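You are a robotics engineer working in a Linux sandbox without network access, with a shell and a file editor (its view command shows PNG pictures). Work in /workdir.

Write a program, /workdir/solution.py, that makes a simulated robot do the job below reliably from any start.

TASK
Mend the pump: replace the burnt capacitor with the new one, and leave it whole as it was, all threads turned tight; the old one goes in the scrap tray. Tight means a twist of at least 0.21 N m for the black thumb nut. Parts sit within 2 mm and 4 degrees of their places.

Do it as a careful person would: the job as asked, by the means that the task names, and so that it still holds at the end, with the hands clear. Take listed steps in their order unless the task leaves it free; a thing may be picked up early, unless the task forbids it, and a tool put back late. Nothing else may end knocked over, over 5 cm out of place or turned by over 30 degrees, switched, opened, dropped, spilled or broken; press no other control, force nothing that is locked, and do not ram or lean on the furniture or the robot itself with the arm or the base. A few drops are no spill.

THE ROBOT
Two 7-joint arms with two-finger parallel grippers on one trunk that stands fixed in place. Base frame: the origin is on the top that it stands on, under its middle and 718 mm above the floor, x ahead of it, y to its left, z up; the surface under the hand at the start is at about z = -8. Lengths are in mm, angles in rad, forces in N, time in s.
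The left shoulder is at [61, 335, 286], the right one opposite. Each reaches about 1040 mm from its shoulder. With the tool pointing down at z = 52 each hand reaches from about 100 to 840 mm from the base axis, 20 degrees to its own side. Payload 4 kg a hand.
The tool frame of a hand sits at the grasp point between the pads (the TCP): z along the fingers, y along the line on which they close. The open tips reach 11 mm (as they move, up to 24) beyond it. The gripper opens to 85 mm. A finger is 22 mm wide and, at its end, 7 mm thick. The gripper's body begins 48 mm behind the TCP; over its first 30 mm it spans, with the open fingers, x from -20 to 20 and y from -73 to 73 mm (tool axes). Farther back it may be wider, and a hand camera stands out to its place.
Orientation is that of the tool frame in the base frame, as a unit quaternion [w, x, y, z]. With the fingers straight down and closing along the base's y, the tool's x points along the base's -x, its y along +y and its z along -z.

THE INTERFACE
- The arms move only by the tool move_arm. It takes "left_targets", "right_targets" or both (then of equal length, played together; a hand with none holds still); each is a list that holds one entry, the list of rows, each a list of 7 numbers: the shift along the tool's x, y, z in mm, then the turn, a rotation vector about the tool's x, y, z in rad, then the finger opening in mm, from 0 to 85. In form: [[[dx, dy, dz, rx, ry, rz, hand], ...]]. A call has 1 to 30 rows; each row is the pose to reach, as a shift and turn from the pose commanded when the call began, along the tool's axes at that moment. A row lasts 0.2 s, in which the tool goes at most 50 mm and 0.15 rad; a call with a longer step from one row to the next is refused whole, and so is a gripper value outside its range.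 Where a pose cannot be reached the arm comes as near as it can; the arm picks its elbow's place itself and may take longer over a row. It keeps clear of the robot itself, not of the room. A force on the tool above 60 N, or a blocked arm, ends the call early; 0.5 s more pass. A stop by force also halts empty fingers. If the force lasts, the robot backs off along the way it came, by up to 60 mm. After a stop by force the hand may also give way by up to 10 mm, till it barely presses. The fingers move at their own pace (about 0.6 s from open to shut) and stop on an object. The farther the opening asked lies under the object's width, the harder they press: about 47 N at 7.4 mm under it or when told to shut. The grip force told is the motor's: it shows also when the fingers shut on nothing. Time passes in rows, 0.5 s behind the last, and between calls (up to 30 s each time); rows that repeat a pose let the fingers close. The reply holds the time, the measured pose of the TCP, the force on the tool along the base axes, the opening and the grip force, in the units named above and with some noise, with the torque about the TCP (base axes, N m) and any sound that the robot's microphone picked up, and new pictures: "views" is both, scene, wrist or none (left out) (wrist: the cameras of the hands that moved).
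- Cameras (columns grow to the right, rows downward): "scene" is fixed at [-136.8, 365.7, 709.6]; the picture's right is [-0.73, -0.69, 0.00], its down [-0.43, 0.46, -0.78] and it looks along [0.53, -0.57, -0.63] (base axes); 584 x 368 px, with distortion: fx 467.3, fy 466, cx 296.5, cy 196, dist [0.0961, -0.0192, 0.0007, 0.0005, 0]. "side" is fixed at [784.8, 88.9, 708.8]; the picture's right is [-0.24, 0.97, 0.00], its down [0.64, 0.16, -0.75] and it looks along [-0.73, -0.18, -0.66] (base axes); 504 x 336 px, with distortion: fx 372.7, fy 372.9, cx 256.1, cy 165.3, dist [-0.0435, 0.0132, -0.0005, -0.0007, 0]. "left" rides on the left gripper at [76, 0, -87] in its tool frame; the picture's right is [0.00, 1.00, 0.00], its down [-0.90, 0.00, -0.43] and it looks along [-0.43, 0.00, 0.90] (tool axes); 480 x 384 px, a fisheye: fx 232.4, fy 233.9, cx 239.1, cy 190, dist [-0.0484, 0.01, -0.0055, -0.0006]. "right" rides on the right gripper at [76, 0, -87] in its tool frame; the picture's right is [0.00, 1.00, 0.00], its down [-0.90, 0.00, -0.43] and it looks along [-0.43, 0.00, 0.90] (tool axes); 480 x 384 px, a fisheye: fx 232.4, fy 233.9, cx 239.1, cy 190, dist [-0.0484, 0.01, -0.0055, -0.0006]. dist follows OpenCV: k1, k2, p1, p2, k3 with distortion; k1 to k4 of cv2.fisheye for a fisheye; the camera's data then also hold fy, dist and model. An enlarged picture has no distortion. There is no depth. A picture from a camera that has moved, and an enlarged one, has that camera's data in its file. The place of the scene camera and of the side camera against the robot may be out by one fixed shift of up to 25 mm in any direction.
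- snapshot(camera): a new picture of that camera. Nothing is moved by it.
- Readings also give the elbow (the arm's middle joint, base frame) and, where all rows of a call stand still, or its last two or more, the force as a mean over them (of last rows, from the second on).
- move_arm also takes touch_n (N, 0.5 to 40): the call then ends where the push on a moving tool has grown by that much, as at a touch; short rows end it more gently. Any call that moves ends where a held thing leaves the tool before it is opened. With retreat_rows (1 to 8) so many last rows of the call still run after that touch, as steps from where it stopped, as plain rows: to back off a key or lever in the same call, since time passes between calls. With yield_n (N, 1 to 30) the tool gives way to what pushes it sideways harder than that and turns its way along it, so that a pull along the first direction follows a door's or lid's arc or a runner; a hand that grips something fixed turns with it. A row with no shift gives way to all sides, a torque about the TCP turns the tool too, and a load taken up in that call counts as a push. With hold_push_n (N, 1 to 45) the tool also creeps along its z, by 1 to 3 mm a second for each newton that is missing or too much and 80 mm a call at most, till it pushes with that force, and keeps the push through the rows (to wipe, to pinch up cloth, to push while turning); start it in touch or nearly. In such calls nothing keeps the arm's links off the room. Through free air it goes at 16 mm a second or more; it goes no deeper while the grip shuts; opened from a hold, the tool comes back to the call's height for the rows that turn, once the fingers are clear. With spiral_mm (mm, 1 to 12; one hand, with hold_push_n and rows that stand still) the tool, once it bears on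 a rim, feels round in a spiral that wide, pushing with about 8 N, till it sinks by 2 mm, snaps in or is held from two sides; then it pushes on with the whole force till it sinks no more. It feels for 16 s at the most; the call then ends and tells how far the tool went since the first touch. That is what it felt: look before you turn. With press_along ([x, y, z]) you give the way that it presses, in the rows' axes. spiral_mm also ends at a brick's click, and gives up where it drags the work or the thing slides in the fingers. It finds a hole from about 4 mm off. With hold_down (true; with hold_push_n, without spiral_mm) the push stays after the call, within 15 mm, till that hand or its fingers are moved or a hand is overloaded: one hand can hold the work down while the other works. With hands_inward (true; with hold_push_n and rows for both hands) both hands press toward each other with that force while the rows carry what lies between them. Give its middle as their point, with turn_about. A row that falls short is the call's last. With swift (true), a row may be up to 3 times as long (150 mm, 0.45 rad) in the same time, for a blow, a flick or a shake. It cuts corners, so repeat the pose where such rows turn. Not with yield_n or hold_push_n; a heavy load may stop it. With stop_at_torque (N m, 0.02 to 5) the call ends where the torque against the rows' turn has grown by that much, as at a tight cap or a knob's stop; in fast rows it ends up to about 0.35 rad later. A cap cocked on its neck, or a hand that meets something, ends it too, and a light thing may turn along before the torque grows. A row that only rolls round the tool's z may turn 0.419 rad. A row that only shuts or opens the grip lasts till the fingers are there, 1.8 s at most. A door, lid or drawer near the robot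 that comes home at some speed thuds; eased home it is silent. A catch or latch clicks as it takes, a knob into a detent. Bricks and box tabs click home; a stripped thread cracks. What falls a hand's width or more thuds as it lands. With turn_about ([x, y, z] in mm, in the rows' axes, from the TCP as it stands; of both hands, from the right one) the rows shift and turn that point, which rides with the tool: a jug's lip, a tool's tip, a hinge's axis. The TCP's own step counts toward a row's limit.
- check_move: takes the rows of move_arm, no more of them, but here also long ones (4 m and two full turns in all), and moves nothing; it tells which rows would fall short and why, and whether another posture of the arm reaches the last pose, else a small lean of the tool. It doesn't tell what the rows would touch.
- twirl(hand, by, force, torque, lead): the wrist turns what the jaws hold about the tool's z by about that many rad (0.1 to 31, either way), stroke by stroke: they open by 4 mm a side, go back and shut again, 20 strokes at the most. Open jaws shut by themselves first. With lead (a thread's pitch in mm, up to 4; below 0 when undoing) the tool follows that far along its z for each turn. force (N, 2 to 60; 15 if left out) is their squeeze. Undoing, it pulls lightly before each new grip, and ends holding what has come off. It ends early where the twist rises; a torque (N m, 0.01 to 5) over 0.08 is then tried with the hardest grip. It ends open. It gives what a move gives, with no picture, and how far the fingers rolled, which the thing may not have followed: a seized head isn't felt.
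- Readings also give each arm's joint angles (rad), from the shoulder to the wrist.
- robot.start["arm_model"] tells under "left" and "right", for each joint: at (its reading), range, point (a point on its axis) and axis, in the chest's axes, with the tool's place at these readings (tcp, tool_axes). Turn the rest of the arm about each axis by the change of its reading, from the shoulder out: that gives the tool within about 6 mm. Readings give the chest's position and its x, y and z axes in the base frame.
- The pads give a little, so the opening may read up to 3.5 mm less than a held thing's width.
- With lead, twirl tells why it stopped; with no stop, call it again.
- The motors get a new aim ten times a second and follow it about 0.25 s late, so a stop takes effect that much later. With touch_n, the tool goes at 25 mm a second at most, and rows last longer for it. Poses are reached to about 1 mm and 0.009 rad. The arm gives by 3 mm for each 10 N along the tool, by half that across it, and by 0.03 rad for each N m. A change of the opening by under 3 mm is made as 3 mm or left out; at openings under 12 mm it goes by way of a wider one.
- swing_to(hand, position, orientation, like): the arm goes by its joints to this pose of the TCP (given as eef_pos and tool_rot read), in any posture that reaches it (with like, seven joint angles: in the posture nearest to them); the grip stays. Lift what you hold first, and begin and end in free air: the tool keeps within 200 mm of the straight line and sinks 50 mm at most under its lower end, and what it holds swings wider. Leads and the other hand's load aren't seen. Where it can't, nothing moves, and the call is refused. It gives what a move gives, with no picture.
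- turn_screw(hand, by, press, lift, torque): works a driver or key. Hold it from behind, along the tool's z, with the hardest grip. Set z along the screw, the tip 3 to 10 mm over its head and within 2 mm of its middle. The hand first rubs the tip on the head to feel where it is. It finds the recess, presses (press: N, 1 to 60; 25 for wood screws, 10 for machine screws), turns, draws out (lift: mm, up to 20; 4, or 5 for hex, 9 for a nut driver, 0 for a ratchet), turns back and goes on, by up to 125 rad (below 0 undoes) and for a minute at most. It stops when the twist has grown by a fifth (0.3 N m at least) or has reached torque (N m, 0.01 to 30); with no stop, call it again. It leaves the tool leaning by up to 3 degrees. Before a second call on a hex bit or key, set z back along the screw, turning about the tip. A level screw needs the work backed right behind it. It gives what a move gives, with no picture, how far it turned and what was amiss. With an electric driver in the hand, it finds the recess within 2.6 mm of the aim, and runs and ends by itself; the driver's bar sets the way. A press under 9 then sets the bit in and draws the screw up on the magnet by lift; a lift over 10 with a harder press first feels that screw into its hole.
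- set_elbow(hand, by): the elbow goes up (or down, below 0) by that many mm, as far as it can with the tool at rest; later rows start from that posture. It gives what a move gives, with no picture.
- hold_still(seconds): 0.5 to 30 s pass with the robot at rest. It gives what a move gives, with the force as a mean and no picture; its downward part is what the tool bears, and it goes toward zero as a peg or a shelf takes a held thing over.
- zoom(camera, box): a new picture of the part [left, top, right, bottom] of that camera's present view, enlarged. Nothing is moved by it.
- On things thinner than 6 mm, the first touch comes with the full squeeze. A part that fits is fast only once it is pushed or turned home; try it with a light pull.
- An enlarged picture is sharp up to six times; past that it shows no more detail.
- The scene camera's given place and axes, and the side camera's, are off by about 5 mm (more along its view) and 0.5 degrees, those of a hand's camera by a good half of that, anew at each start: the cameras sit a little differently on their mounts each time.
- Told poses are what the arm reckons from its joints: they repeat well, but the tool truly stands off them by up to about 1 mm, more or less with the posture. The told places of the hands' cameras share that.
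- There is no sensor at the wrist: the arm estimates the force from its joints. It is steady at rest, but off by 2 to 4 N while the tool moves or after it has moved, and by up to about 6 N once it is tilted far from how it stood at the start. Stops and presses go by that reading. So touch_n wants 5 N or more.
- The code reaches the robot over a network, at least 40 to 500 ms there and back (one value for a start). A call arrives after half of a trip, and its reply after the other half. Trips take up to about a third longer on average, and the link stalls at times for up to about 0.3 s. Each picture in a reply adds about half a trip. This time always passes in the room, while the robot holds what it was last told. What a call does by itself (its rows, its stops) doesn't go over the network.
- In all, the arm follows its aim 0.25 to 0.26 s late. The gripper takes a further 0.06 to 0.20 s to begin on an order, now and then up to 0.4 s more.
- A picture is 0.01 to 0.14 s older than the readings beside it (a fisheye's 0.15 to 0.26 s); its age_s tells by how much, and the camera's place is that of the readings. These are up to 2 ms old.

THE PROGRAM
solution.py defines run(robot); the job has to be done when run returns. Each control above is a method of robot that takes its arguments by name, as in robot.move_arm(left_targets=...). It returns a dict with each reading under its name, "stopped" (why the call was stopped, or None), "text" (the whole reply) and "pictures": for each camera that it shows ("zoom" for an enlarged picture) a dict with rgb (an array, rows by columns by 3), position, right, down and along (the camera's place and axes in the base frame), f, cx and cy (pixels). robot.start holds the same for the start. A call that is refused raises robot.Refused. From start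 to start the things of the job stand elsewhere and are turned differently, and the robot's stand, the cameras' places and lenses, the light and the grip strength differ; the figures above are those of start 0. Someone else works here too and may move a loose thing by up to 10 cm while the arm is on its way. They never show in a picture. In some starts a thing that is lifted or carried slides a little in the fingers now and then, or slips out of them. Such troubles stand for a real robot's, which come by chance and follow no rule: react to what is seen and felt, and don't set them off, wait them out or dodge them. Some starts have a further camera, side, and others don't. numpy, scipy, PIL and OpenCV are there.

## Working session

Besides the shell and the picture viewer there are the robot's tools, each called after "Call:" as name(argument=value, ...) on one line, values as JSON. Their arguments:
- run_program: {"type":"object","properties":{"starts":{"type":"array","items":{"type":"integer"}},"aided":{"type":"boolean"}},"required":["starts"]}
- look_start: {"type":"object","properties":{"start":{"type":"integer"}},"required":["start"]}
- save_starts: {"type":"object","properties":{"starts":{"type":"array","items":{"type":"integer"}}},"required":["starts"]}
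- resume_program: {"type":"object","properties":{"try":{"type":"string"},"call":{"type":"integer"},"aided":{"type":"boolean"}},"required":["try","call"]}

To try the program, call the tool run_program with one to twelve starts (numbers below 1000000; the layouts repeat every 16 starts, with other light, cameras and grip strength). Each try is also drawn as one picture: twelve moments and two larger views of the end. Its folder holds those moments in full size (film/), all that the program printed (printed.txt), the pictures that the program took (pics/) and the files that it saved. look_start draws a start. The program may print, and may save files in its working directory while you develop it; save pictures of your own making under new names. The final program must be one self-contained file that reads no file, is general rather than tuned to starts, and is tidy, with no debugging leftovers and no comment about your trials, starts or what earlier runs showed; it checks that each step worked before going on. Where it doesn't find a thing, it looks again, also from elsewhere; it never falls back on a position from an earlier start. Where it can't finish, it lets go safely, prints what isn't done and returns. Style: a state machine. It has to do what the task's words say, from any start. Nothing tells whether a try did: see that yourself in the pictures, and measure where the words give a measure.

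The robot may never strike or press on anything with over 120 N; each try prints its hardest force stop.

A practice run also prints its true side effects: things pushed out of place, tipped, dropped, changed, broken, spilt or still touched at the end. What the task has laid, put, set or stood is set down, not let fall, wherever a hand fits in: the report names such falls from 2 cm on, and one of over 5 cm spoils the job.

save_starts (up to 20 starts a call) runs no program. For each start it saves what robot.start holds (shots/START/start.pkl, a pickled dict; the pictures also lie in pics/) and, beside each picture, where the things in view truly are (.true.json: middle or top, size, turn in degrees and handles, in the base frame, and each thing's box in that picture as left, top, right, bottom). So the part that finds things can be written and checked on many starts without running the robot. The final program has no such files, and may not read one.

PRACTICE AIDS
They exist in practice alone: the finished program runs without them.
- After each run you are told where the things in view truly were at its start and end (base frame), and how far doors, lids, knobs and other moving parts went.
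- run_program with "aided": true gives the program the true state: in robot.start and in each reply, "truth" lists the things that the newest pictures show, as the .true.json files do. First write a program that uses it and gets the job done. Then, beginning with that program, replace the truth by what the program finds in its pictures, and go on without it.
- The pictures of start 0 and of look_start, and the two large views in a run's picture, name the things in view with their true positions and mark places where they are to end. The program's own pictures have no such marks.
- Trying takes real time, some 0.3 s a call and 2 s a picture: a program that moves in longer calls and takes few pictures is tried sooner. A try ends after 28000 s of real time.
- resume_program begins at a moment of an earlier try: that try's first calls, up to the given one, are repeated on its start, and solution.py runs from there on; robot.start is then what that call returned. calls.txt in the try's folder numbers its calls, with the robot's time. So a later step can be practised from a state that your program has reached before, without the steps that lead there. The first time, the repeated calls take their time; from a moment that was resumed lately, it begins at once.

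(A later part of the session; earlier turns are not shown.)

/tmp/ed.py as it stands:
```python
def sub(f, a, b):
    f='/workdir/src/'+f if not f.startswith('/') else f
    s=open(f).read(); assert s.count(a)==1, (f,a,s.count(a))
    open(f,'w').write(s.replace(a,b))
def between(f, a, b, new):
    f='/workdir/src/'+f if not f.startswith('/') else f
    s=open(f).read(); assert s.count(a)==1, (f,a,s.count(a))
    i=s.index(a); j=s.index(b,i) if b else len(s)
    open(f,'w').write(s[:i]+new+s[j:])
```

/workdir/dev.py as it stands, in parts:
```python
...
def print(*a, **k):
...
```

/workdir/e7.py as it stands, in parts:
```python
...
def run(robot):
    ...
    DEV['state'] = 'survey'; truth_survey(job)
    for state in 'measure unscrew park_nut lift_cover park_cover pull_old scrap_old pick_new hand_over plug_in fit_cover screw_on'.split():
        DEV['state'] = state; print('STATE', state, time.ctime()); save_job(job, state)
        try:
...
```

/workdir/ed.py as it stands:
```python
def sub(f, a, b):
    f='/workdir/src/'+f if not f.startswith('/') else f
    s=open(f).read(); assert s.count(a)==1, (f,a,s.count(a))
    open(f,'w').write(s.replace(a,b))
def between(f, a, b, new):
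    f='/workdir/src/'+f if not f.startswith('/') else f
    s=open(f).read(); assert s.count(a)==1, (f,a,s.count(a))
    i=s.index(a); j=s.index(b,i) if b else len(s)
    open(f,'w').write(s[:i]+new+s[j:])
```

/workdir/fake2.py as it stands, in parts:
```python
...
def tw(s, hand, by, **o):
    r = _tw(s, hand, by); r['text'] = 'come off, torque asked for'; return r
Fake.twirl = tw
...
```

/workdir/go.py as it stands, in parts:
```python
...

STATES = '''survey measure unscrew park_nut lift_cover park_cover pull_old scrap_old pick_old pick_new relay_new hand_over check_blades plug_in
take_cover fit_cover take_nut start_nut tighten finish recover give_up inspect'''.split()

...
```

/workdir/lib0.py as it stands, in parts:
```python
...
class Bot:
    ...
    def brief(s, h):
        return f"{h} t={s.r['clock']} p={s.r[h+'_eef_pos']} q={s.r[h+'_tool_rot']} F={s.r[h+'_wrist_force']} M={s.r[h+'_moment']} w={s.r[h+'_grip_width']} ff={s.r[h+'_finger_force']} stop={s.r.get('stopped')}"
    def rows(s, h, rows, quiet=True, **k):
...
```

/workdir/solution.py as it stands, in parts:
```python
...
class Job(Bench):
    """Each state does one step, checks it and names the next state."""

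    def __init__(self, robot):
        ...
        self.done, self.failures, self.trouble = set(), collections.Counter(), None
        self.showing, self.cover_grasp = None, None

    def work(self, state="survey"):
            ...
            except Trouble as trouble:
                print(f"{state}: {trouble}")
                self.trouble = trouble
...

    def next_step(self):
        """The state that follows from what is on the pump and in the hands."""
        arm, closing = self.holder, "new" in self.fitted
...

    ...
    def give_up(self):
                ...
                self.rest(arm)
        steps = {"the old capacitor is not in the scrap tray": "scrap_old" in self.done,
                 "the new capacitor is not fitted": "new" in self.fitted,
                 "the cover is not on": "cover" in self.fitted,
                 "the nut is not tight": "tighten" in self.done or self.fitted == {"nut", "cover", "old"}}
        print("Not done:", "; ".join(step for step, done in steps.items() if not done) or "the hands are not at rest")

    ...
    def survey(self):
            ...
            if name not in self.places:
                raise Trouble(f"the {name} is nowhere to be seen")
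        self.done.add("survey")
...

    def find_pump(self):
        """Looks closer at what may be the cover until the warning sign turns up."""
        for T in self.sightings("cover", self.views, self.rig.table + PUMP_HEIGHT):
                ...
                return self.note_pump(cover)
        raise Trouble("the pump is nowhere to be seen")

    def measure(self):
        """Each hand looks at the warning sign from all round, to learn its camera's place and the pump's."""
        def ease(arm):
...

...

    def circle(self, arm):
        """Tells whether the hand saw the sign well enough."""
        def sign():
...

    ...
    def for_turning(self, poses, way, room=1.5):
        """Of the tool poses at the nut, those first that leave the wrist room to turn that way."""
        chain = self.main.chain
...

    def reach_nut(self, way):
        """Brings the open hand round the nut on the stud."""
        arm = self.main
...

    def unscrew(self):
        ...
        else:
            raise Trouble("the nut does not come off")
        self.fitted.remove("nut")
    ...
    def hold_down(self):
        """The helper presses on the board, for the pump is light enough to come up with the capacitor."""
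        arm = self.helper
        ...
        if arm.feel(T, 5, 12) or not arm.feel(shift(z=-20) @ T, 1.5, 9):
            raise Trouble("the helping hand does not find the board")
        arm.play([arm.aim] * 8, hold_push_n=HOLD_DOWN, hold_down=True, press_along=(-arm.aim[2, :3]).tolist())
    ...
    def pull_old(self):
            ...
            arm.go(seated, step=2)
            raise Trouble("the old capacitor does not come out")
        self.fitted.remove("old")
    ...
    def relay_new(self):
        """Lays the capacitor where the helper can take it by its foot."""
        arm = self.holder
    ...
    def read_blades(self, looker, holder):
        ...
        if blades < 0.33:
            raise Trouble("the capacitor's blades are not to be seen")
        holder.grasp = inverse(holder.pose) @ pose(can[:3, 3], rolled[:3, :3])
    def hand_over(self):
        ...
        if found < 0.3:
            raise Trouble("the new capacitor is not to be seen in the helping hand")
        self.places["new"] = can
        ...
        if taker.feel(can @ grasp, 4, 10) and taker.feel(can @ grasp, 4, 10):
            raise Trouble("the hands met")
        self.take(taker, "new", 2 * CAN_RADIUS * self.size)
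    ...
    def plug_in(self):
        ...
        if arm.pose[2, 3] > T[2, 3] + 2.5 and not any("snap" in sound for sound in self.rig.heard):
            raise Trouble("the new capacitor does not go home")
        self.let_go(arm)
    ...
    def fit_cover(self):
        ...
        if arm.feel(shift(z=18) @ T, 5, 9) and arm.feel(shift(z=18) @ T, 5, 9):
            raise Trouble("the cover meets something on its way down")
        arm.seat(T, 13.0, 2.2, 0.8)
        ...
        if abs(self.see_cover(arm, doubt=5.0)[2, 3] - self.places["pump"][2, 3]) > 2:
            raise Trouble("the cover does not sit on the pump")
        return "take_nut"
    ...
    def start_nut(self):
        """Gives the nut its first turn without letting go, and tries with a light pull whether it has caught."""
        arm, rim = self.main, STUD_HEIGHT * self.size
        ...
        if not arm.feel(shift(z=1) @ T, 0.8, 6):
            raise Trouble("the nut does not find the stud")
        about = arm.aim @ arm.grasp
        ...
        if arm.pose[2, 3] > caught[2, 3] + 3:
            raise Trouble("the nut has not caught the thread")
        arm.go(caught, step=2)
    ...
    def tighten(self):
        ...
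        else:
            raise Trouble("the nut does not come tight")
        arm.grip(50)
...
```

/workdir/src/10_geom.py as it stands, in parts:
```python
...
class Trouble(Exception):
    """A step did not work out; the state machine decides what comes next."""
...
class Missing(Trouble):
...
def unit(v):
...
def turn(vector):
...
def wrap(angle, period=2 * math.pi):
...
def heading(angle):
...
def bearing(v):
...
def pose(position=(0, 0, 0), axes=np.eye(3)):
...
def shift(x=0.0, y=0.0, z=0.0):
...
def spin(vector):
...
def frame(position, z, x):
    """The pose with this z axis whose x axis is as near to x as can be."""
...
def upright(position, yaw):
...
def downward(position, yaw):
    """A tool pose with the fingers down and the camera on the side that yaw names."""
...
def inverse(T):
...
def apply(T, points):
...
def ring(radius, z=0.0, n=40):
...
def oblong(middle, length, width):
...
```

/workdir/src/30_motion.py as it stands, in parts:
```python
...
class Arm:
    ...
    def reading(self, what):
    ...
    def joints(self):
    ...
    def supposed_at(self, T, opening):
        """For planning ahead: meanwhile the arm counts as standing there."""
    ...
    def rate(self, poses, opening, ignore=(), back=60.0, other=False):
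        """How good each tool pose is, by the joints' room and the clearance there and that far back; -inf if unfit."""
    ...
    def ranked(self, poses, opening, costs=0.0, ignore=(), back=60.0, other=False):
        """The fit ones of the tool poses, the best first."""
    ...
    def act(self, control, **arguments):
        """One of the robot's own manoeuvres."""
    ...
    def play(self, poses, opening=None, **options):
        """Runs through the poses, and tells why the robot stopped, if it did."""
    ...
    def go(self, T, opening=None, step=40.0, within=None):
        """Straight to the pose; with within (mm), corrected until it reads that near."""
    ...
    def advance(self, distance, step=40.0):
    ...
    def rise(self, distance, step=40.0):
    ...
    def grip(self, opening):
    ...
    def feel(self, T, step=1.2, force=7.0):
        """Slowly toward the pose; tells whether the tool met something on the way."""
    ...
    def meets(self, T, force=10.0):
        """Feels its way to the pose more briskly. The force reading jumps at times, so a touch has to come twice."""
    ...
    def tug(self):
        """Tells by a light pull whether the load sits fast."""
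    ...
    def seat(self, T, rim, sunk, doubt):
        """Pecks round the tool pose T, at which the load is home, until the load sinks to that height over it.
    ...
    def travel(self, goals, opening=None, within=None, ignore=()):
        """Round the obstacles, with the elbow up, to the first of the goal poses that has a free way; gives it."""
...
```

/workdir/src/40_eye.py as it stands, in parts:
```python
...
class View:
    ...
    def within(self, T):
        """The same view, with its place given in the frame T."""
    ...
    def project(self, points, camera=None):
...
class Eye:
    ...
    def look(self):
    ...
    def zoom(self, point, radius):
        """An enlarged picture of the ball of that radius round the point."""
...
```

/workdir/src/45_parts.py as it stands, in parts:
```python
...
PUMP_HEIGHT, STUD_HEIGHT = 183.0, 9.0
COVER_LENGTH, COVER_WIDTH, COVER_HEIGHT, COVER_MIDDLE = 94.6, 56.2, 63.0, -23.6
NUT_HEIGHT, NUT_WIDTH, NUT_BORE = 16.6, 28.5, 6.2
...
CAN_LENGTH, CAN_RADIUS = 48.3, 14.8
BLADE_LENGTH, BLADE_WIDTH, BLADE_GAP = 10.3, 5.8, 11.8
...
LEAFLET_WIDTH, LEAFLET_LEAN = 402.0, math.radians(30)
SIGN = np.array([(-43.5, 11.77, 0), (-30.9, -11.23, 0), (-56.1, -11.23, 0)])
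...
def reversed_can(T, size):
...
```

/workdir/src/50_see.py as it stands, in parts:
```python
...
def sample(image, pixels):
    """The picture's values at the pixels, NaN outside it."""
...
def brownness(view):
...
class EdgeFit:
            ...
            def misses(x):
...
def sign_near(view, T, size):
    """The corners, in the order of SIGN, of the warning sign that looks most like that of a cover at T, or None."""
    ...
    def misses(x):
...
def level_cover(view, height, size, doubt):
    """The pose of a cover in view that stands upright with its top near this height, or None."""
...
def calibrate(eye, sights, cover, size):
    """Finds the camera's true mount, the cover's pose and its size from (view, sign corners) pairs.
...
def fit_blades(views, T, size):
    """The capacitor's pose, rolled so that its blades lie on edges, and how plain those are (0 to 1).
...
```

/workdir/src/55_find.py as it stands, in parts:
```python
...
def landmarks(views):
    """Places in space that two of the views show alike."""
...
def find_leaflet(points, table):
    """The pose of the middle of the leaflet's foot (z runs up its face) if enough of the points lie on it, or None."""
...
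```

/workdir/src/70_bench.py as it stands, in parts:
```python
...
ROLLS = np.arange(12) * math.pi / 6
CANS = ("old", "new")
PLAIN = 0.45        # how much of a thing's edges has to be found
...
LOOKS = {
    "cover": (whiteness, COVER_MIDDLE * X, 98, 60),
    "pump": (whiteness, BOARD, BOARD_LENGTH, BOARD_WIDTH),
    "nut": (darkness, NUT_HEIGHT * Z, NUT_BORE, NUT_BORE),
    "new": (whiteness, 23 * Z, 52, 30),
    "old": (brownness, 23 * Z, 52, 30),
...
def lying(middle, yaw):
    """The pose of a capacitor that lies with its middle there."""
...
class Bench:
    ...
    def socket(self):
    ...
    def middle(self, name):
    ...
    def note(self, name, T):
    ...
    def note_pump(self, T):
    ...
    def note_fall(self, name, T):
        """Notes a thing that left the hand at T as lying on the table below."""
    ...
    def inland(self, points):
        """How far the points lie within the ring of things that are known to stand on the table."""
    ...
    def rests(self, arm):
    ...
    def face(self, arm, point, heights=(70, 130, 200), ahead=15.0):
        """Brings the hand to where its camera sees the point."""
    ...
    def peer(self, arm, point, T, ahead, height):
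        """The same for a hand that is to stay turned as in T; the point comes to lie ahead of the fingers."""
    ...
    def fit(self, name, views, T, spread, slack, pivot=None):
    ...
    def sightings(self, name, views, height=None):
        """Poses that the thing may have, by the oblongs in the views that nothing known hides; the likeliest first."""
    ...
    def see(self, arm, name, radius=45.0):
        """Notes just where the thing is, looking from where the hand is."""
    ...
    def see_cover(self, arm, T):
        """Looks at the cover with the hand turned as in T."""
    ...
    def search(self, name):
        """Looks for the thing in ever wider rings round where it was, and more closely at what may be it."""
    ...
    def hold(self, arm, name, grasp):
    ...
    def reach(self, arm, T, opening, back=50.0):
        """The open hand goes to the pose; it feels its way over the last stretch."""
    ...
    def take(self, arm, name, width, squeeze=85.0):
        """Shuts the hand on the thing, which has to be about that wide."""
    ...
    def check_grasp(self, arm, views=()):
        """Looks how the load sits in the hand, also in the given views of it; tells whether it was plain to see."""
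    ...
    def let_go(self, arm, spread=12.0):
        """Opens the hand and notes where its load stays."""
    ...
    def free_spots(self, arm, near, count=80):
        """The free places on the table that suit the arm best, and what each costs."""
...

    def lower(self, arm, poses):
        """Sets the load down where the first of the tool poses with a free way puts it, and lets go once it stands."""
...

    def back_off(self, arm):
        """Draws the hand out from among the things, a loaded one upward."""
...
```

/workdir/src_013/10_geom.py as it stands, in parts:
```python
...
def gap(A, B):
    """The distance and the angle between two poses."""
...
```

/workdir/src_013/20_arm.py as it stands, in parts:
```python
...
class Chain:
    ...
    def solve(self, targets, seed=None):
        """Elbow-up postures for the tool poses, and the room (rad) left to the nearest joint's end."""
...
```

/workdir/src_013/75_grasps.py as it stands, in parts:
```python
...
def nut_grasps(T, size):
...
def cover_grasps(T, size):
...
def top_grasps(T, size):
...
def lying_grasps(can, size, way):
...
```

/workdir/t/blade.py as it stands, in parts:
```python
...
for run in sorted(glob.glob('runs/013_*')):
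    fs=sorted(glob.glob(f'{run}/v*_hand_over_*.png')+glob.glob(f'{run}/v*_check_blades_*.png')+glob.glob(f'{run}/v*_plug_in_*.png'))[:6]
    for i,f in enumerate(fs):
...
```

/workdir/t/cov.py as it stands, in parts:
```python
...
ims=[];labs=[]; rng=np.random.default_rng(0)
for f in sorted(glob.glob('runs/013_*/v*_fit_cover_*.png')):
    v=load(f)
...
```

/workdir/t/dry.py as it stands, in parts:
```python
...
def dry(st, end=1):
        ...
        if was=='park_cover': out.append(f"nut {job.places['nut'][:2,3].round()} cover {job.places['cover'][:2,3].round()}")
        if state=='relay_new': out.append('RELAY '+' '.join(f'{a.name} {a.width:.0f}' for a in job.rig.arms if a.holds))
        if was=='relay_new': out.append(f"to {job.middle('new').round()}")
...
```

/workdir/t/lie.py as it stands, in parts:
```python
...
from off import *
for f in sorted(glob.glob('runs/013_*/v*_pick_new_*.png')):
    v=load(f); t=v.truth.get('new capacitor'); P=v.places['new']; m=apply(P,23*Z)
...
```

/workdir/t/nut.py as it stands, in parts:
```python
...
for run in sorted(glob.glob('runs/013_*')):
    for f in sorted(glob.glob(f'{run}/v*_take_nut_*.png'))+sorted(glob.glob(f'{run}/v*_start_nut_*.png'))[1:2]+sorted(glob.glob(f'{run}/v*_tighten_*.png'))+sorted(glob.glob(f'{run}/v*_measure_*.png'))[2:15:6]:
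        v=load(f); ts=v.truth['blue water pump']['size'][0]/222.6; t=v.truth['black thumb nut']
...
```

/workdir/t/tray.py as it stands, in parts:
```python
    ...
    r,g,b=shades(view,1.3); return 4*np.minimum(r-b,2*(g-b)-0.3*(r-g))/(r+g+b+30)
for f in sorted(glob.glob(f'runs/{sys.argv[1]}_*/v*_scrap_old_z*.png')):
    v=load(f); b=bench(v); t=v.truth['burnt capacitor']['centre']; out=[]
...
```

```bash
cd /workdir && cat > src/80_job.py <<'E'


# ---------------------------------------------------------------- the job

TIGHT = 0.32        # N m asked of the last turn, well over the 0.21 N m that count as tight
HOLD_DOWN = 35.0    # N on the board while the old capacitor is pulled
ON_THE_PUMP = ("nut", "cover", "stud", *CANS)


class Job(Bench):
    """Each state does one step, checks it and names the next state."""

    def __init__(self, robot):
        super().__init__(robot)
        self.done, self.failures, self.trouble = set(), collections.Counter(), None
        self.cover_grasp = None

    def work(self, state="survey"):
        while state:
            self.rig.whim = 5.0 * self.failures[state]
            try:
                state = getattr(self, state)()
            except Trouble as trouble:
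                print(f"{state}: {trouble}")
                self.trouble = trouble
                self.failures[state] += 1
                state = "recover" if self.failures[state] < 6 and sum(self.failures.values()) < 20 else "give_up"

    def next_step(self):
        """The state that follows from what is on the pump and in the hands."""
        arm, closing = self.holder, "new" in self.fitted
        for state in ("survey", "measure"):
            if state not in self.done:
                return state
        if arm.holds == "nut":
            return "start_nut" if closing and arm.grasp[2, 2] < -0.99 else "park_nut"
        if arm.holds == "cover":
            return "fit_cover" if closing else "park_cover"
        if arm.holds == "old":
            return "scrap_old"
        if arm.holds == "new":
            return "check_blades" if arm is self.main and arm.grasp[2, 2] < -0.85 else "relay_new"
        if closing:
            return "tighten" if "nut" in self.fitted else "take_nut" if "cover" in self.fitted else "take_cover"
        for name, state in (("nut", "unscrew"), ("cover", "take_cover"), ("old", "pull_old")):
            if name in self.fitted:
                return state
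        return "pick_new" if "check_tray" in self.done else "pick_old"

    @property
    def holder(self):
        return self.helper if self.helper.holds else self.main

    # -- when a step has failed

    def recover(self):
        """Brings the hands into free air, sees what they still hold, and looks for what is missing."""
        lost = self.trouble.name if isinstance(self.trouble, Missing) else None
        if lost:
            self.misses.append((lost, self.middle(lost)))
        for arm in (self.helper, self.main):
            if arm.holds and (not arm.squeezes or arm.width < arm.held_width - 3):
                lost, arm.holds, arm.load = arm.holds, None, ()
                self.note_fall(lost, arm.pose @ arm.grasp)
            elif arm.holds in self.fitted or (arm.holds and arm.holds == arm.other.holds):
                self.let_go(arm)
            self.back_off(arm)
            if arm.holds:
                self.check_grasp(arm)
        if lost:
            self.search(lost)
        elif isinstance(self.trouble, Barred) and not self.holder.holds and self.helper.eye.correction.any():
            self.main, self.helper = self.helper, self.main
        return self.next_step()

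    def give_up(self):
        for arm in self.rig.arms:
            for self.rig.whim in (0, 10, 20):
                with contextlib.suppress(Trouble):
                    if arm.holds in self.fitted:
                        self.let_go(arm)
                    self.back_off(arm)
                    if arm.holds and arm.squeezes:
                        self.check_grasp(arm)
                        self.park(arm, leeway=8 + self.rig.whim)
                    self.rest(arm)
        steps = {"the old capacitor is not in the scrap tray": "check_tray" in self.done,
                 "the new capacitor is not fitted": "new" in self.fitted,
                 "the cover is not on": "cover" in self.fitted,
                 "the nut is not tight": "tighten" in self.done}
        print("Not done:", "; ".join(step for step, done in steps.items() if not done) or "the hands are not at rest")

    # -- finding everything

    def survey(self):
        self.rig.table, again = -5.0, self.failures["survey"]
        offset = 70 * heading(2.0 * again) * bool(again)
        self.rest(self.main)
        for arm in (self.helper, self.main):
            for x, y, yaw, lean in ((260, 130, math.pi, 0), (330, 40, 0, 0), (230, 140, 0, -0.35), (380, 560, 0, 0)):
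                T = downward(offset * (y < 500) + (x, y * arm.side, 420), yaw)
                with contextlib.suppress(Barred):
                    arm.travel([T @ spin(lean * Y), T @ spin(0.6 * Z), T @ spin(-0.6 * Z)], 85)
                    self.views.append(arm.eye.look())
        self.find_pump()
        points = landmarks(self.views)
        points = points[(np.abs(points[:, 2] - 140) < 125) & (self.rig.distance(points, ("leaflet",)) > 30)]
        leaflet = find_leaflet(points, self.rig.table)
        if leaflet is not None:
            self.note("leaflet", leaflet)
            self.footprints += list(apply(leaflet, oblong(0 * X, 0.9 * LEAFLET_WIDTH, 0))[:, :2])
        for name in ("tray", "block", "new"):
            height = self.rig.table + (CAN_RADIUS if name == "new" else LOOKS[name][1][2])
            for T in self.sightings(name, self.views, height)[:1]:
                self.note(name, T)
                self.footprints += list((self.middle(name) + ring(LOOKS[name][3] / 2, n=8))[:, :2])
        for name in ("tray", "new") + ("leaflet", "block") * (not again):
            if name not in self.places:
                raise Trouble(f"the {name} is nowhere to be seen")
        self.done.add("survey")
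        return "measure"

    def find_pump(self):
        """Looks closer at what may be the cover until the warning sign turns up."""
        for T in self.sightings("cover", self.views, self.rig.table + PUMP_HEIGHT):
            point = apply(T, COVER_MIDDLE * X)
            arm = self.looker(point)
            with contextlib.suppress(Barred):
                self.face(arm, point, (230, 280), 0)
                cover = level_cover(arm.eye.zoom(point, 80), point[2], self.size, 8.0)
                if cover is not None:
                    self.footprints += list(apply(cover, oblong(-10 * X, 220, 108))[:, :2])
                    return self.note_pump(cover)
        raise Trouble("the pump is nowhere to be seen")

    def ease(self, arm):
        """How well the arm can do the work at the pump and the tray, with the other arm helping."""
        pump, new = self.places["pump"], self.places["new"]
        places, costs = scrap_places(self.places["tray"], self.size)
        tasks = [(arm, *cover_grasps(pump, self.size)), (arm, nut_grasps(pump, self.size), 0),
                 (arm, *self.pulling_grasps(arm)), (arm, places @ top_grasps(np.eye(4), self.size)[0][0], costs / 3)]
        tasks += [(arm.other, *lying_grasps(can, self.size, "foot")[:2]) for can in (new, reversed_can(new, self.size))]
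        ratings = [(hand.rate(poses, 45, ("tray", "table", *ON_THE_PUMP)) - costs).max() for hand, poses, costs in tasks]
        return np.maximum(ratings, [-150] * 4 + [-30] * 2).sum()

    def measure(self):
        """Each hand looks at the warning sign from all round, to learn its camera's place and the pump's."""
        self.helper, self.main = sorted(self.rig.arms, key=self.ease)
        for arm in (self.helper, self.main):
            self.rest(arm.other)
            if not self.circle(arm) and (arm is self.main or not self.failures["measure"]):
                raise Missing("cover")
        self.done.add("measure")
        return "unscrew"

    def circle(self, arm):
        """Tells whether the hand saw the sign well enough."""
        def sign():
            return apply(self.places["pump"], SIGN.mean(0) * self.size)

        axes = downward(sign() + 60 * Z, 0)
        axes = (axes @ spin(-arm.chain.solve(axes)[0][0, 6] * arm.chain.sense * Z))[:3, :3]
        order, sights, miss = arm.chain.sense * (-1 if arm.joints[6] > 0 else 1), [], np.inf
        for roll, height, lean in ((-2.4, 170, 0 * X), (-1.6, 100, 0.4 * Y), (-0.8, 60, 0 * X), (-0.5, 75, -0.4 * X),
                                   (0.3, 75, 0.4 * X), (0.8, 60, 0 * X), (1.6, 75, -0.3 * Y), (2.4, 60, 0 * X)):
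            away = np.cross(unit(sign() - arm.chain.shoulder), Z)
            ways = list(itertools.product((0, 50, 100), (0, 0.35, 0.7, 1.0, -0.35)))
            poses = [pose(sign(), turn(slant * away) @ axes) @ spin(roll * order * Z) @ spin(lean) @ shift(z=-height - more)
                     for more, slant in ways]
            try:
                arm.travel(arm.ranked(poses, 85, np.abs(ways) @ (0.2, 40), back=0), 85)
            except Barred:
                continue
            view = arm.eye.zoom(sign(), 45)
            corners = sign_near(view, self.places["pump"], self.size)
            if corners is not None:
                sights.append((view, corners))
            if corners is not None and len(sights) > 1:
                cover, size, miss = calibrate(arm.eye, sights, self.places["pump"], self.size)
                if miss < 1.2:
                    self.size, self.rig.table = size, cover[2, 3] - PUMP_HEIGHT * size
                    self.note_pump(cover)
        if len(sights) < 5 or miss > 1.2:
            arm.eye.correction = np.zeros(6)
        return arm.eye.correction.any()

    # -- opening the pump

    def for_turning(self, poses, way, room=1.5):
        """Of the tool poses at the nut, those first that leave the wrist room to turn that way."""
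        chain = self.main.chain
        costs = 6 * np.abs(chain.solve(poses)[0][:, 6] + room * way * chain.sense)
        return self.main.ranked(poses, 45, costs, ON_THE_PUMP)

    def nut_height(self, view):
        """How far over the cover the view shows the nut on the stud."""
        pump = self.places["pump"]
        nut, found = self.fit("nut", [view], pump @ shift(z=3), [0.3, 0.3, 3, 0.01, 0.01, 0.2], 2)
        if found < PLAIN - 0.1:
            raise Trouble("the nut is not to be seen on the stud")
        return nut[2, 3] - pump[2, 3]

    def reach_nut(self, way):
        """Brings the open hand round the nut on the stud."""
        arm = self.main
        self.see_cover(arm, self.for_turning(nut_grasps(self.places["pump"], self.size), way)[0])
        nut = self.places["pump"] @ shift(z=np.clip(self.nut_height(arm.eye.zoom(self.middle("nut"), 30)) - 1, 0, 7))
        self.reach(arm, self.for_turning(nut_grasps(nut, self.size), way)[0], 45)

    def unscrew(self):
        arm = self.main
        self.reach_nut(-1)
        for _ in range(8):
            if "come off" in arm.act("twirl", by=-25.0, force=25.0, lead=-1.0, torque=0.7)["text"]:
                break
        else:
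            raise Trouble("the nut does not come off")
        self.fitted.remove("nut")
        self.hold(arm, "nut", inverse(nut_grasps(np.eye(4), self.size)[0]))
        arm.opening = 0.0
        arm.advance(-25)
        self.check_grasp(arm)
        return "park_nut"

    def park_nut(self):
        self.park(self.holder)
        return self.next_step()

    def take_cover(self):
        """From the pump or from the table; from there, with the hold that is known to suit the pump."""
        arm = self.main

        def grasps():
            poses, costs = cover_grasps(self.places["cover"], self.size)
            costs = costs - arm.rate(cover_grasps(self.places["pump"], self.size)[0], 75, ON_THE_PUMP).clip(-100)
            return arm.ranked(poses, 75, costs, ("cover", "stud", *CANS))

        self.see_cover(arm, grasps()[0])
        self.reach(arm, grasps()[0], 75)
        self.take(arm, "cover", COVER_WIDTH * self.size, 5.0)
        arm.rise(12, 3)
        self.fitted.discard("cover")
        arm.rise((COVER_HEIGHT + STUD_HEIGHT) * self.size + 4, 12)
        return self.next_step()

    def park_cover(self):
        self.park(self.holder)
        return self.next_step()

    # -- the old capacitor

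    def press_approaches(self, arm):
        poses, costs = presses(self.places["pump"], self.size)
        return shift(z=6) @ arm.ranked(poses, 0, costs, ("nut", "cover") * ("cover" in self.fitted), 45, True) @ shift(z=-45)

    def pulling_grasps(self, arm):
        """Grasps of the old capacitor and their costs, which are high if the other hand then has no way to the board."""
        poses, costs = top_grasps(self.socket, self.size)
        ratings = arm.rate(poses, 44, ON_THE_PUMP) - costs
        for i in np.argsort(-ratings)[:min(4, np.isfinite(ratings).sum())]:
            with arm.supposed_at(poses[i], 30), arm.other.supposed_at(self.rests(arm.other)[0], 0), contextlib.suppress(Barred):
                arm.other.way(self.press_approaches(arm.other), 0, ON_THE_PUMP)
                costs[i] -= 100
                break
        return poses, costs + 100

    def hold_down(self):
        """The helper presses on the board, for the pump is light enough to come up with the capacitor."""
        arm = self.helper
        arm.grip(0)
        T = arm.travel(self.press_approaches(arm), within=1.0) @ shift(z=45)
        if arm.meets(T, 12) or not arm.feel(shift(z=-20) @ T, 1.5, 9):
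            raise Trouble("the helping hand does not find the board")
        arm.play([arm.aim] * 8, hold_push_n=HOLD_DOWN, hold_down=True, press_along=(-arm.aim[2, :3]).tolist())
        return T

    def pull_old(self):
        arm = self.main
        self.rest(arm.other)
        poses, costs = self.pulling_grasps(arm)
        grasp = inverse(self.socket) @ arm.travel(arm.ranked(poses, 44, costs, ("old", "stud")) @ shift(z=-55), 85)
        self.see(arm, "pump", 60)
        self.reach(arm, self.socket @ grasp @ shift(z=55), 44)
        self.take(arm, "old", 2 * CAN_RADIUS * self.size)
        press = self.hold_down()
        seated, unloaded = arm.aim, arm.reading("wrist_force")[2]
        arm.rise(26, 2)
        if arm.reading("wrist_force")[2] < unloaded - 10:
            arm.go(seated, step=2)
            raise Trouble("the old capacitor does not come out")
        self.fitted.remove("old")
        self.helper.go(press, step=5)
        self.helper.advance(-45)
        arm.rise(60, 15)
        self.rest(self.helper)
        return "scrap_old"

    def see_tray(self, arm):
        self.face(arm, self.middle("tray"), (130, 200), 70)
        self.see(arm, "tray", 130)

    def scrap_old(self):
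        arm = self.holder
        self.see_tray(arm)
        places, costs = scrap_places(self.places["tray"], self.size)
        if abs(arm.grasp[2, 2]) < 0.7:
            places, costs = np.array([self.places["tray"] @ lying(18 * Z, yaw) for yaw in ROLLS]) @ self.upside(arm), 0
        self.lower(arm, arm.ranked(places @ inverse(arm.grasp), 45, costs, ("tray", "table")))
        return "check_tray"

    def check_tray(self):
        arm = self.looker(self.middle("tray"))
        self.see_tray(arm)
        view = arm.eye.zoom(self.middle("tray"), 70)
        inside = apply(self.places["tray"], np.mgrid[-36:37:2, -32:33:2, 16:17].reshape(3, -1).T)
        if not np.diff(np.nanpercentile(sample(brownness(view), view.project(inside)), [35, 94])) > 0.17:
            raise Missing("old")
        self.done.add("check_tray")
        return "pick_new"

    def pick_old(self):
        if np.linalg.norm((self.middle("old") - self.middle("tray"))[:2]) < 35:
            self.done.add("check_tray")
        else:
            self.pick("old", [(arm, "across", 0) for arm in self.rig.arms])
        return self.next_step()

    # -- the new capacitor

    def pick(self, name, ways):
        """Picks a lying capacitor up in the best of the ways (arm, kind of grasp, cost); tells the kind."""
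        arm, options, ignore = self.looker(self.middle(name)), [], (name, "table")
        self.face(arm, self.middle(name))
        self.see(arm, name, 50)
        for arm, way, cost in ways:
            poses, costs, width = lying_grasps(self.places[name], self.size, way)
            options.append(((arm.rate(poses, width + 14, ignore) - costs).max() - cost, arm, way, poses, costs, width))
        _, arm, way, poses, costs, width = max(options, key=lambda option: option[0] + self.rig.whim * self.rig.dice.random())
        self.rest(arm.other)
        can, T = self.places[name], arm.travel(arm.ranked(poses, width + 14, costs, ignore) @ shift(z=-60), width + 14)
        seen, found = self.fit(name, [arm.eye.zoom(self.middle(name), 45)], can, [2, 2, 2, 0.02, 0.02, 1e-4], 5)
        if found < PLAIN - 0.15:
            raise Missing(name)
        self.note(name, seen)
        self.reach(arm, pose((seen - can)[:3, 3]) @ T @ shift(z=60), width + 14, back=45)
        self.take(arm, name, width)
        arm.advance(-60, 15)
        self.check_grasp(arm)
        return way

    def pick_new(self):
        ways = [(arm, way, cost) for arm in self.rig.arms for way, cost in (("across", 25), ("ends", 35))]
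        return "hand_over" if self.pick("new", [(self.helper, "foot", 0), *ways]) == "foot" else "relay_new"

    def relay_new(self):
        """Lays the capacitor where the helper can take it by its foot."""
        arm = self.holder
        self.rest(arm.other)
        spots, costs = self.free_spots(self.helper, self.middle("pump") * (1, 0.5, 1) + 80 * X, 120)
        cans = np.array([lying(spot + CAN_RADIUS * self.size * Z, yaw) for spot in spots for yaw in ROLLS])
        grasps, grasp_costs, width = lying_grasps(cans[0], self.size, "foot")
        foot = inverse(cans[0]) @ grasps[grasp_costs.argmin()]
        costs = np.repeat(costs, len(ROLLS)) - self.helper.rate(cans @ foot, width + 14, ("table",))
        self.lower(arm, arm.ranked(cans @ self.upside(arm) @ inverse(arm.grasp), arm.width + 14, costs, ("table",)))
        return "pick_new"

    def meetings(self, offer, grasps):
        """Poses of the capacitor in mid-air, the best first, that suit the helper at offer and the main hand at one
        of the grasps; both are given in the capacitor's frame."""
        level = inverse(frame((0, 0, 0), Z, offer[:3, 2]))
        places = np.array(list(itertools.product((200, 270, 340, 410), (-200, -100, 0, 100, 200), (170, 250, 330))))
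        cans, costs = [], []
        for place, safe in zip(places, self.inland(places) > 0):
            for azimuth, lean, roll in itertools.product((1.1, 1.57, 2.0), (0.7, 1.0), (0, 0.4, -0.4)):
                axis = math.sin(lean) * heading(azimuth * self.main.side) + math.cos(lean) * Z
                cans.append(frame(place, axis, -Z) @ spin(roll * Z) @ level)
                costs.append(0.03 * place[2] + 5 * abs(roll) + 10 * (not safe))
        costs = costs - self.main.rate(np.array(cans)[:, None] @ grasps, 50, back=90).reshape(len(cans), -1).max(1)
        return self.helper.ranked(np.array(cans) @ offer, 50, costs, back=90) @ inverse(offer)

    def read_blades(self, arm, views):
        """Puts the roll of the capacitor in the hand right, by views that are given in the hand's frame."""
        rolled, plain = fit_blades(views, arm.grasp, self.size)
        if plain < 0.33:
            raise Trouble("the capacitor's blades are not to be seen")
        arm.grasp = rolled

    def hand_over(self):
        giver, taker = self.helper, self.main
        poses, costs = top_grasps(self.socket, self.size)
        grasps = np.array([spin(roll * Z) for roll in (0, math.pi)]) @ inverse(self.socket) @ taker.ranked(poses, 44, costs, ("stud",))[0]
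        self.read_blades(giver, [giver.eye.zoom(apply(giver.pose @ giver.grasp, 10 * Z), 35).within(giver.pose)])
        giver.travel(self.meetings(inverse(giver.grasp), grasps) @ inverse(giver.grasp))
        self.check_grasp(giver)
        can = giver.pose @ giver.grasp
        grasp = inverse(can) @ taker.travel(taker.ranked(can @ grasps, 50, back=90) @ shift(z=-85), 50) @ shift(z=85)
        taker.go(can @ grasp @ shift(z=-35))
        can, found = self.fit("new", [taker.eye.zoom(apply(can, 25 * Z), 40)], can, [2, 2, 2, 0.02, 0.02, 1e-4], 6)
        if found < PLAIN - 0.15:
            raise Trouble("the new capacitor is not to be seen in the helping hand")
        self.places["new"] = can
        taker.go(can @ grasp @ shift(z=-28), within=0.7)
        if taker.meets(can @ grasp):
            raise Trouble("the hands met")
        self.take(taker, "new", 2 * CAN_RADIUS * self.size)
        giver.holds, giver.load = None, ()
        giver.grip(55)
        giver.advance(-60)
        return "check_blades"

    def check_blades(self):
        """The helper looks from two sides at the blades of the capacitor in the main hand."""
        arm, looker, views = self.main, self.helper, []
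        stance = frame(55 * X - 35 * Z, -X, -Z)
        grasps = np.array([spin(roll * Z) for roll in ROLLS]) @ inverse(arm.grasp)
        if gap(looker.pose, arm.pose)[0] > 200:
            can = self.meetings(stance, grasps)[0]
            arm.travel(arm.ranked(can @ grasps, 50, back=0))
        else:
            can = arm.pose @ arm.grasp
            can = frame(can[:3, 3], can[:3, 2], -looker.pose[:3, 2])
        looker.travel(looker.ranked([can @ spin(roll * Z) @ stance for roll in (0, 0.4, -0.4)], 70, np.arange(3), back=0), 70)
        for wanted in (0, 1.0):
            toward = (inverse(arm.pose @ arm.grasp) @ looker.pose)[:3, 3]
            rolls = wrap(bearing(toward) + np.array([wanted, -wanted, wanted + math.pi, math.pi - wanted]))
            poses = [arm.pose @ arm.grasp @ spin(roll * Z) @ inverse(arm.grasp) for roll in rolls]
            with contextlib.suppress(Barred):
                arm.travel(arm.ranked(poses, 40, 5 * np.abs(rolls), back=0, other=True))
            views.append(looker.eye.zoom(apply(arm.pose @ arm.grasp, 15 * Z), 38).within(arm.pose))
        if not self.check_grasp(arm, views):
            raise Trouble("the new capacitor is not to be seen in the hand")
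        self.read_blades(arm, views)
        return "plug_in"

    def plug_in(self):
        arm, depth = self.main, BLADE_LENGTH * self.size

        def homes():
            poses = np.array([self.socket @ spin(roll * Z) @ inverse(arm.grasp) for roll in (0, math.pi)])
            return arm.ranked(poses, 40, 3 * poses[:, :3, 0] @ self.socket[:3, 0], ("stud", "pump"))

        def snapped():
            return any("snap" in sound for sound in self.rig.heard)

        home = inverse(self.socket) @ homes()[0] @ arm.grasp
        self.peer(arm, self.middle("pump"), self.socket @ home @ inverse(arm.grasp), 35, 135)
        self.see(arm, "pump", 60)
        arm.travel(shift(z=75) @ self.socket @ home @ inverse(arm.grasp))
        self.check_slide(arm)
        T = self.socket @ home @ inverse(arm.grasp)
        self.rig.heard.clear()
        arm.seat(T, depth, depth - 2.5, 1.0)
        for force in (32.0, 40.0):
            if not snapped():
                arm.feel(shift(*(arm.pose - T)[:2, 3], -22) @ T, 1.0, force)
        if not snapped():
            arm.play([arm.aim] * 10, hold_push_n=45.0, press_along=(-arm.aim[2, :3]).tolist())
        if not (snapped() or (arm.pose[2, 3] < T[2, 3] + 2 and arm.tug())):
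            raise Trouble("the new capacitor does not go home")
        self.let_go(arm)
        self.fitted.add("new")
        arm.advance(-55)
        return "take_cover"

    # -- closing the pump

    def fit_cover(self):
        arm, lift = self.main, (COVER_HEIGHT + STUD_HEIGHT) * self.size
        self.peer(arm, self.middle("pump"), self.places["pump"] @ inverse(arm.grasp), 85, 150)
        self.see(arm, "pump", 60)
        pump = self.places["pump"]
        arm.travel(shift(z=lift + 25) @ pump @ inverse(arm.grasp))
        if not self.check_grasp(arm):
            return "park_cover"
        T = pump @ inverse(arm.grasp)
        arm.go(shift(z=lift + 5) @ T, within=0.7)
        if arm.meets(shift(z=18) @ T, 9):
            raise Trouble("the cover meets something on its way down")
        arm.seat(T, 13.0, 2.2, 0.8)
        self.let_go(arm)
        arm.advance(-50)
        self.note("cover", pump)
        self.see_cover(arm, T)
        distance, angle = gap(self.places["cover"], pump)
        if distance > 3 or angle > 0.03:
            raise Trouble("the cover does not sit on the pump")
        self.fitted.add("cover")
        return "take_nut"

    def take_nut(self):
        arm = self.main

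        def grasps():
            return arm.ranked(nut_grasps(self.places["nut"], self.size), 50, ignore=("nut", "table"))

        self.peer(arm, self.middle("nut"), grasps()[0], 10, 60)
        self.see(arm, "nut", 35)
        self.reach(arm, grasps()[0], 50)
        self.take(arm, "nut", NUT_WIDTH * self.size)
        arm.advance(-50, 15)
        return "start_nut"

    def start_nut(self):
        """Gives the nut its first turn without letting go, and tries with a light pull whether it has caught."""
        arm, rim = self.main, STUD_HEIGHT * self.size

        def homes():
            return self.for_turning(np.array([self.places["pump"] @ spin(roll * Z) @ inverse(arm.grasp) for roll in ROLLS]), 1, 2.4)

        self.see_cover(arm, homes()[0])
        home = shift(z=-40) @ arm.travel(shift(z=40) @ homes()) @ arm.grasp
        if not self.check_grasp(arm) or arm.grasp[2, 2] > -0.995:
            return "park_nut"
        T = home @ inverse(arm.grasp)
        arm.go(shift(z=rim + 4) @ T, step=15, within=0.4)
        if not arm.feel(shift(z=-3) @ T, 0.8, 6):
            raise Trouble("the nut does not find the stud")
        about = arm.aim @ arm.grasp
        arm.play([about @ spin(-0.14 * k * Z) @ inverse(arm.grasp) for k in range(1, 31)], hold_push_n=6.0)
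        if not arm.tug():
            raise Trouble("the nut has not caught the thread")
        self.let_go(arm)
        self.fitted.add("nut")
        return "tighten"

    def tighten(self):
        arm = self.main
        if gap(arm.pose, self.places["pump"])[0] > 45:
            self.reach_nut(1)
        for _ in range(6):
            if "torque asked for" in arm.act("twirl", by=25.0, force=25.0, lead=1.0, torque=TIGHT)["text"]:
                break
        else:
            raise Trouble("the nut does not come tight")
        arm.grip(50)
        arm.advance(-50)
        self.see_cover(arm, arm.aim)
        if self.nut_height(arm.eye.zoom(self.middle("nut"), 30)) > 2:
            raise Trouble("the nut is not down on the cover")
        self.done.add("tighten")
        return "finish"

    def finish(self):
        for arm in self.rig.arms:
            self.rest(arm)


def run(robot):
    Job(robot).work()
E
cat > /tmp/e.py <<'E'
import sys; sys.path.insert(0,'/workdir')
from ed import *
B='70_bench.py'
sub('80_job.py','        self.cover_grasp = None\n','')
between(B,'    def lower(','    def back_off(','''    def upside(self, arm):
        """The roll that turns a lying capacitor's held side up."""
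        return inverse(frame((0, 0, 0), Z, -arm.grasp[2, :3]))

    def lower(self, arm, poses, leeway=8.0):
        """Sets the load down where the first of the tool poses with a free way puts it, and lets go once it stands."""
        T = shift(z=-45) @ arm.travel(shift(z=45) @ poses)
        if arm.meets(shift(z=leeway) @ T):
            raise Trouble(f"something is in the way of the {arm.holds}")
        if not arm.feel(shift(z=-leeway - 2) @ T):
            raise Trouble(f"the {arm.holds} finds nothing to stand on")
        self.let_go(arm)
        arm.rise(50)

    def park(self, arm, leeway=8.0):
        """Sets the load down on a free spot near the pump."""
        spots, costs = self.free_spots(arm, self.places["pump"][:3, 3])
        if arm.holds in CANS:
            rest = lying(CAN_RADIUS * self.size * Z, 0) @ self.upside(arm)
        else:
            rest = pose(np.multiply((-COVER_MIDDLE, 0, COVER_HEIGHT), self.size * (arm.holds == "cover")))
        poses = [upright(spot, yaw) @ rest @ inverse(arm.grasp) for spot in spots for yaw in ROLLS]
        self.lower(arm, arm.ranked(poses, 85, np.repeat(costs, len(ROLLS)), ("table",), other=True)[::3], leeway)

''')
E
python3 /tmp/e.py
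```

```text
(no output)
```

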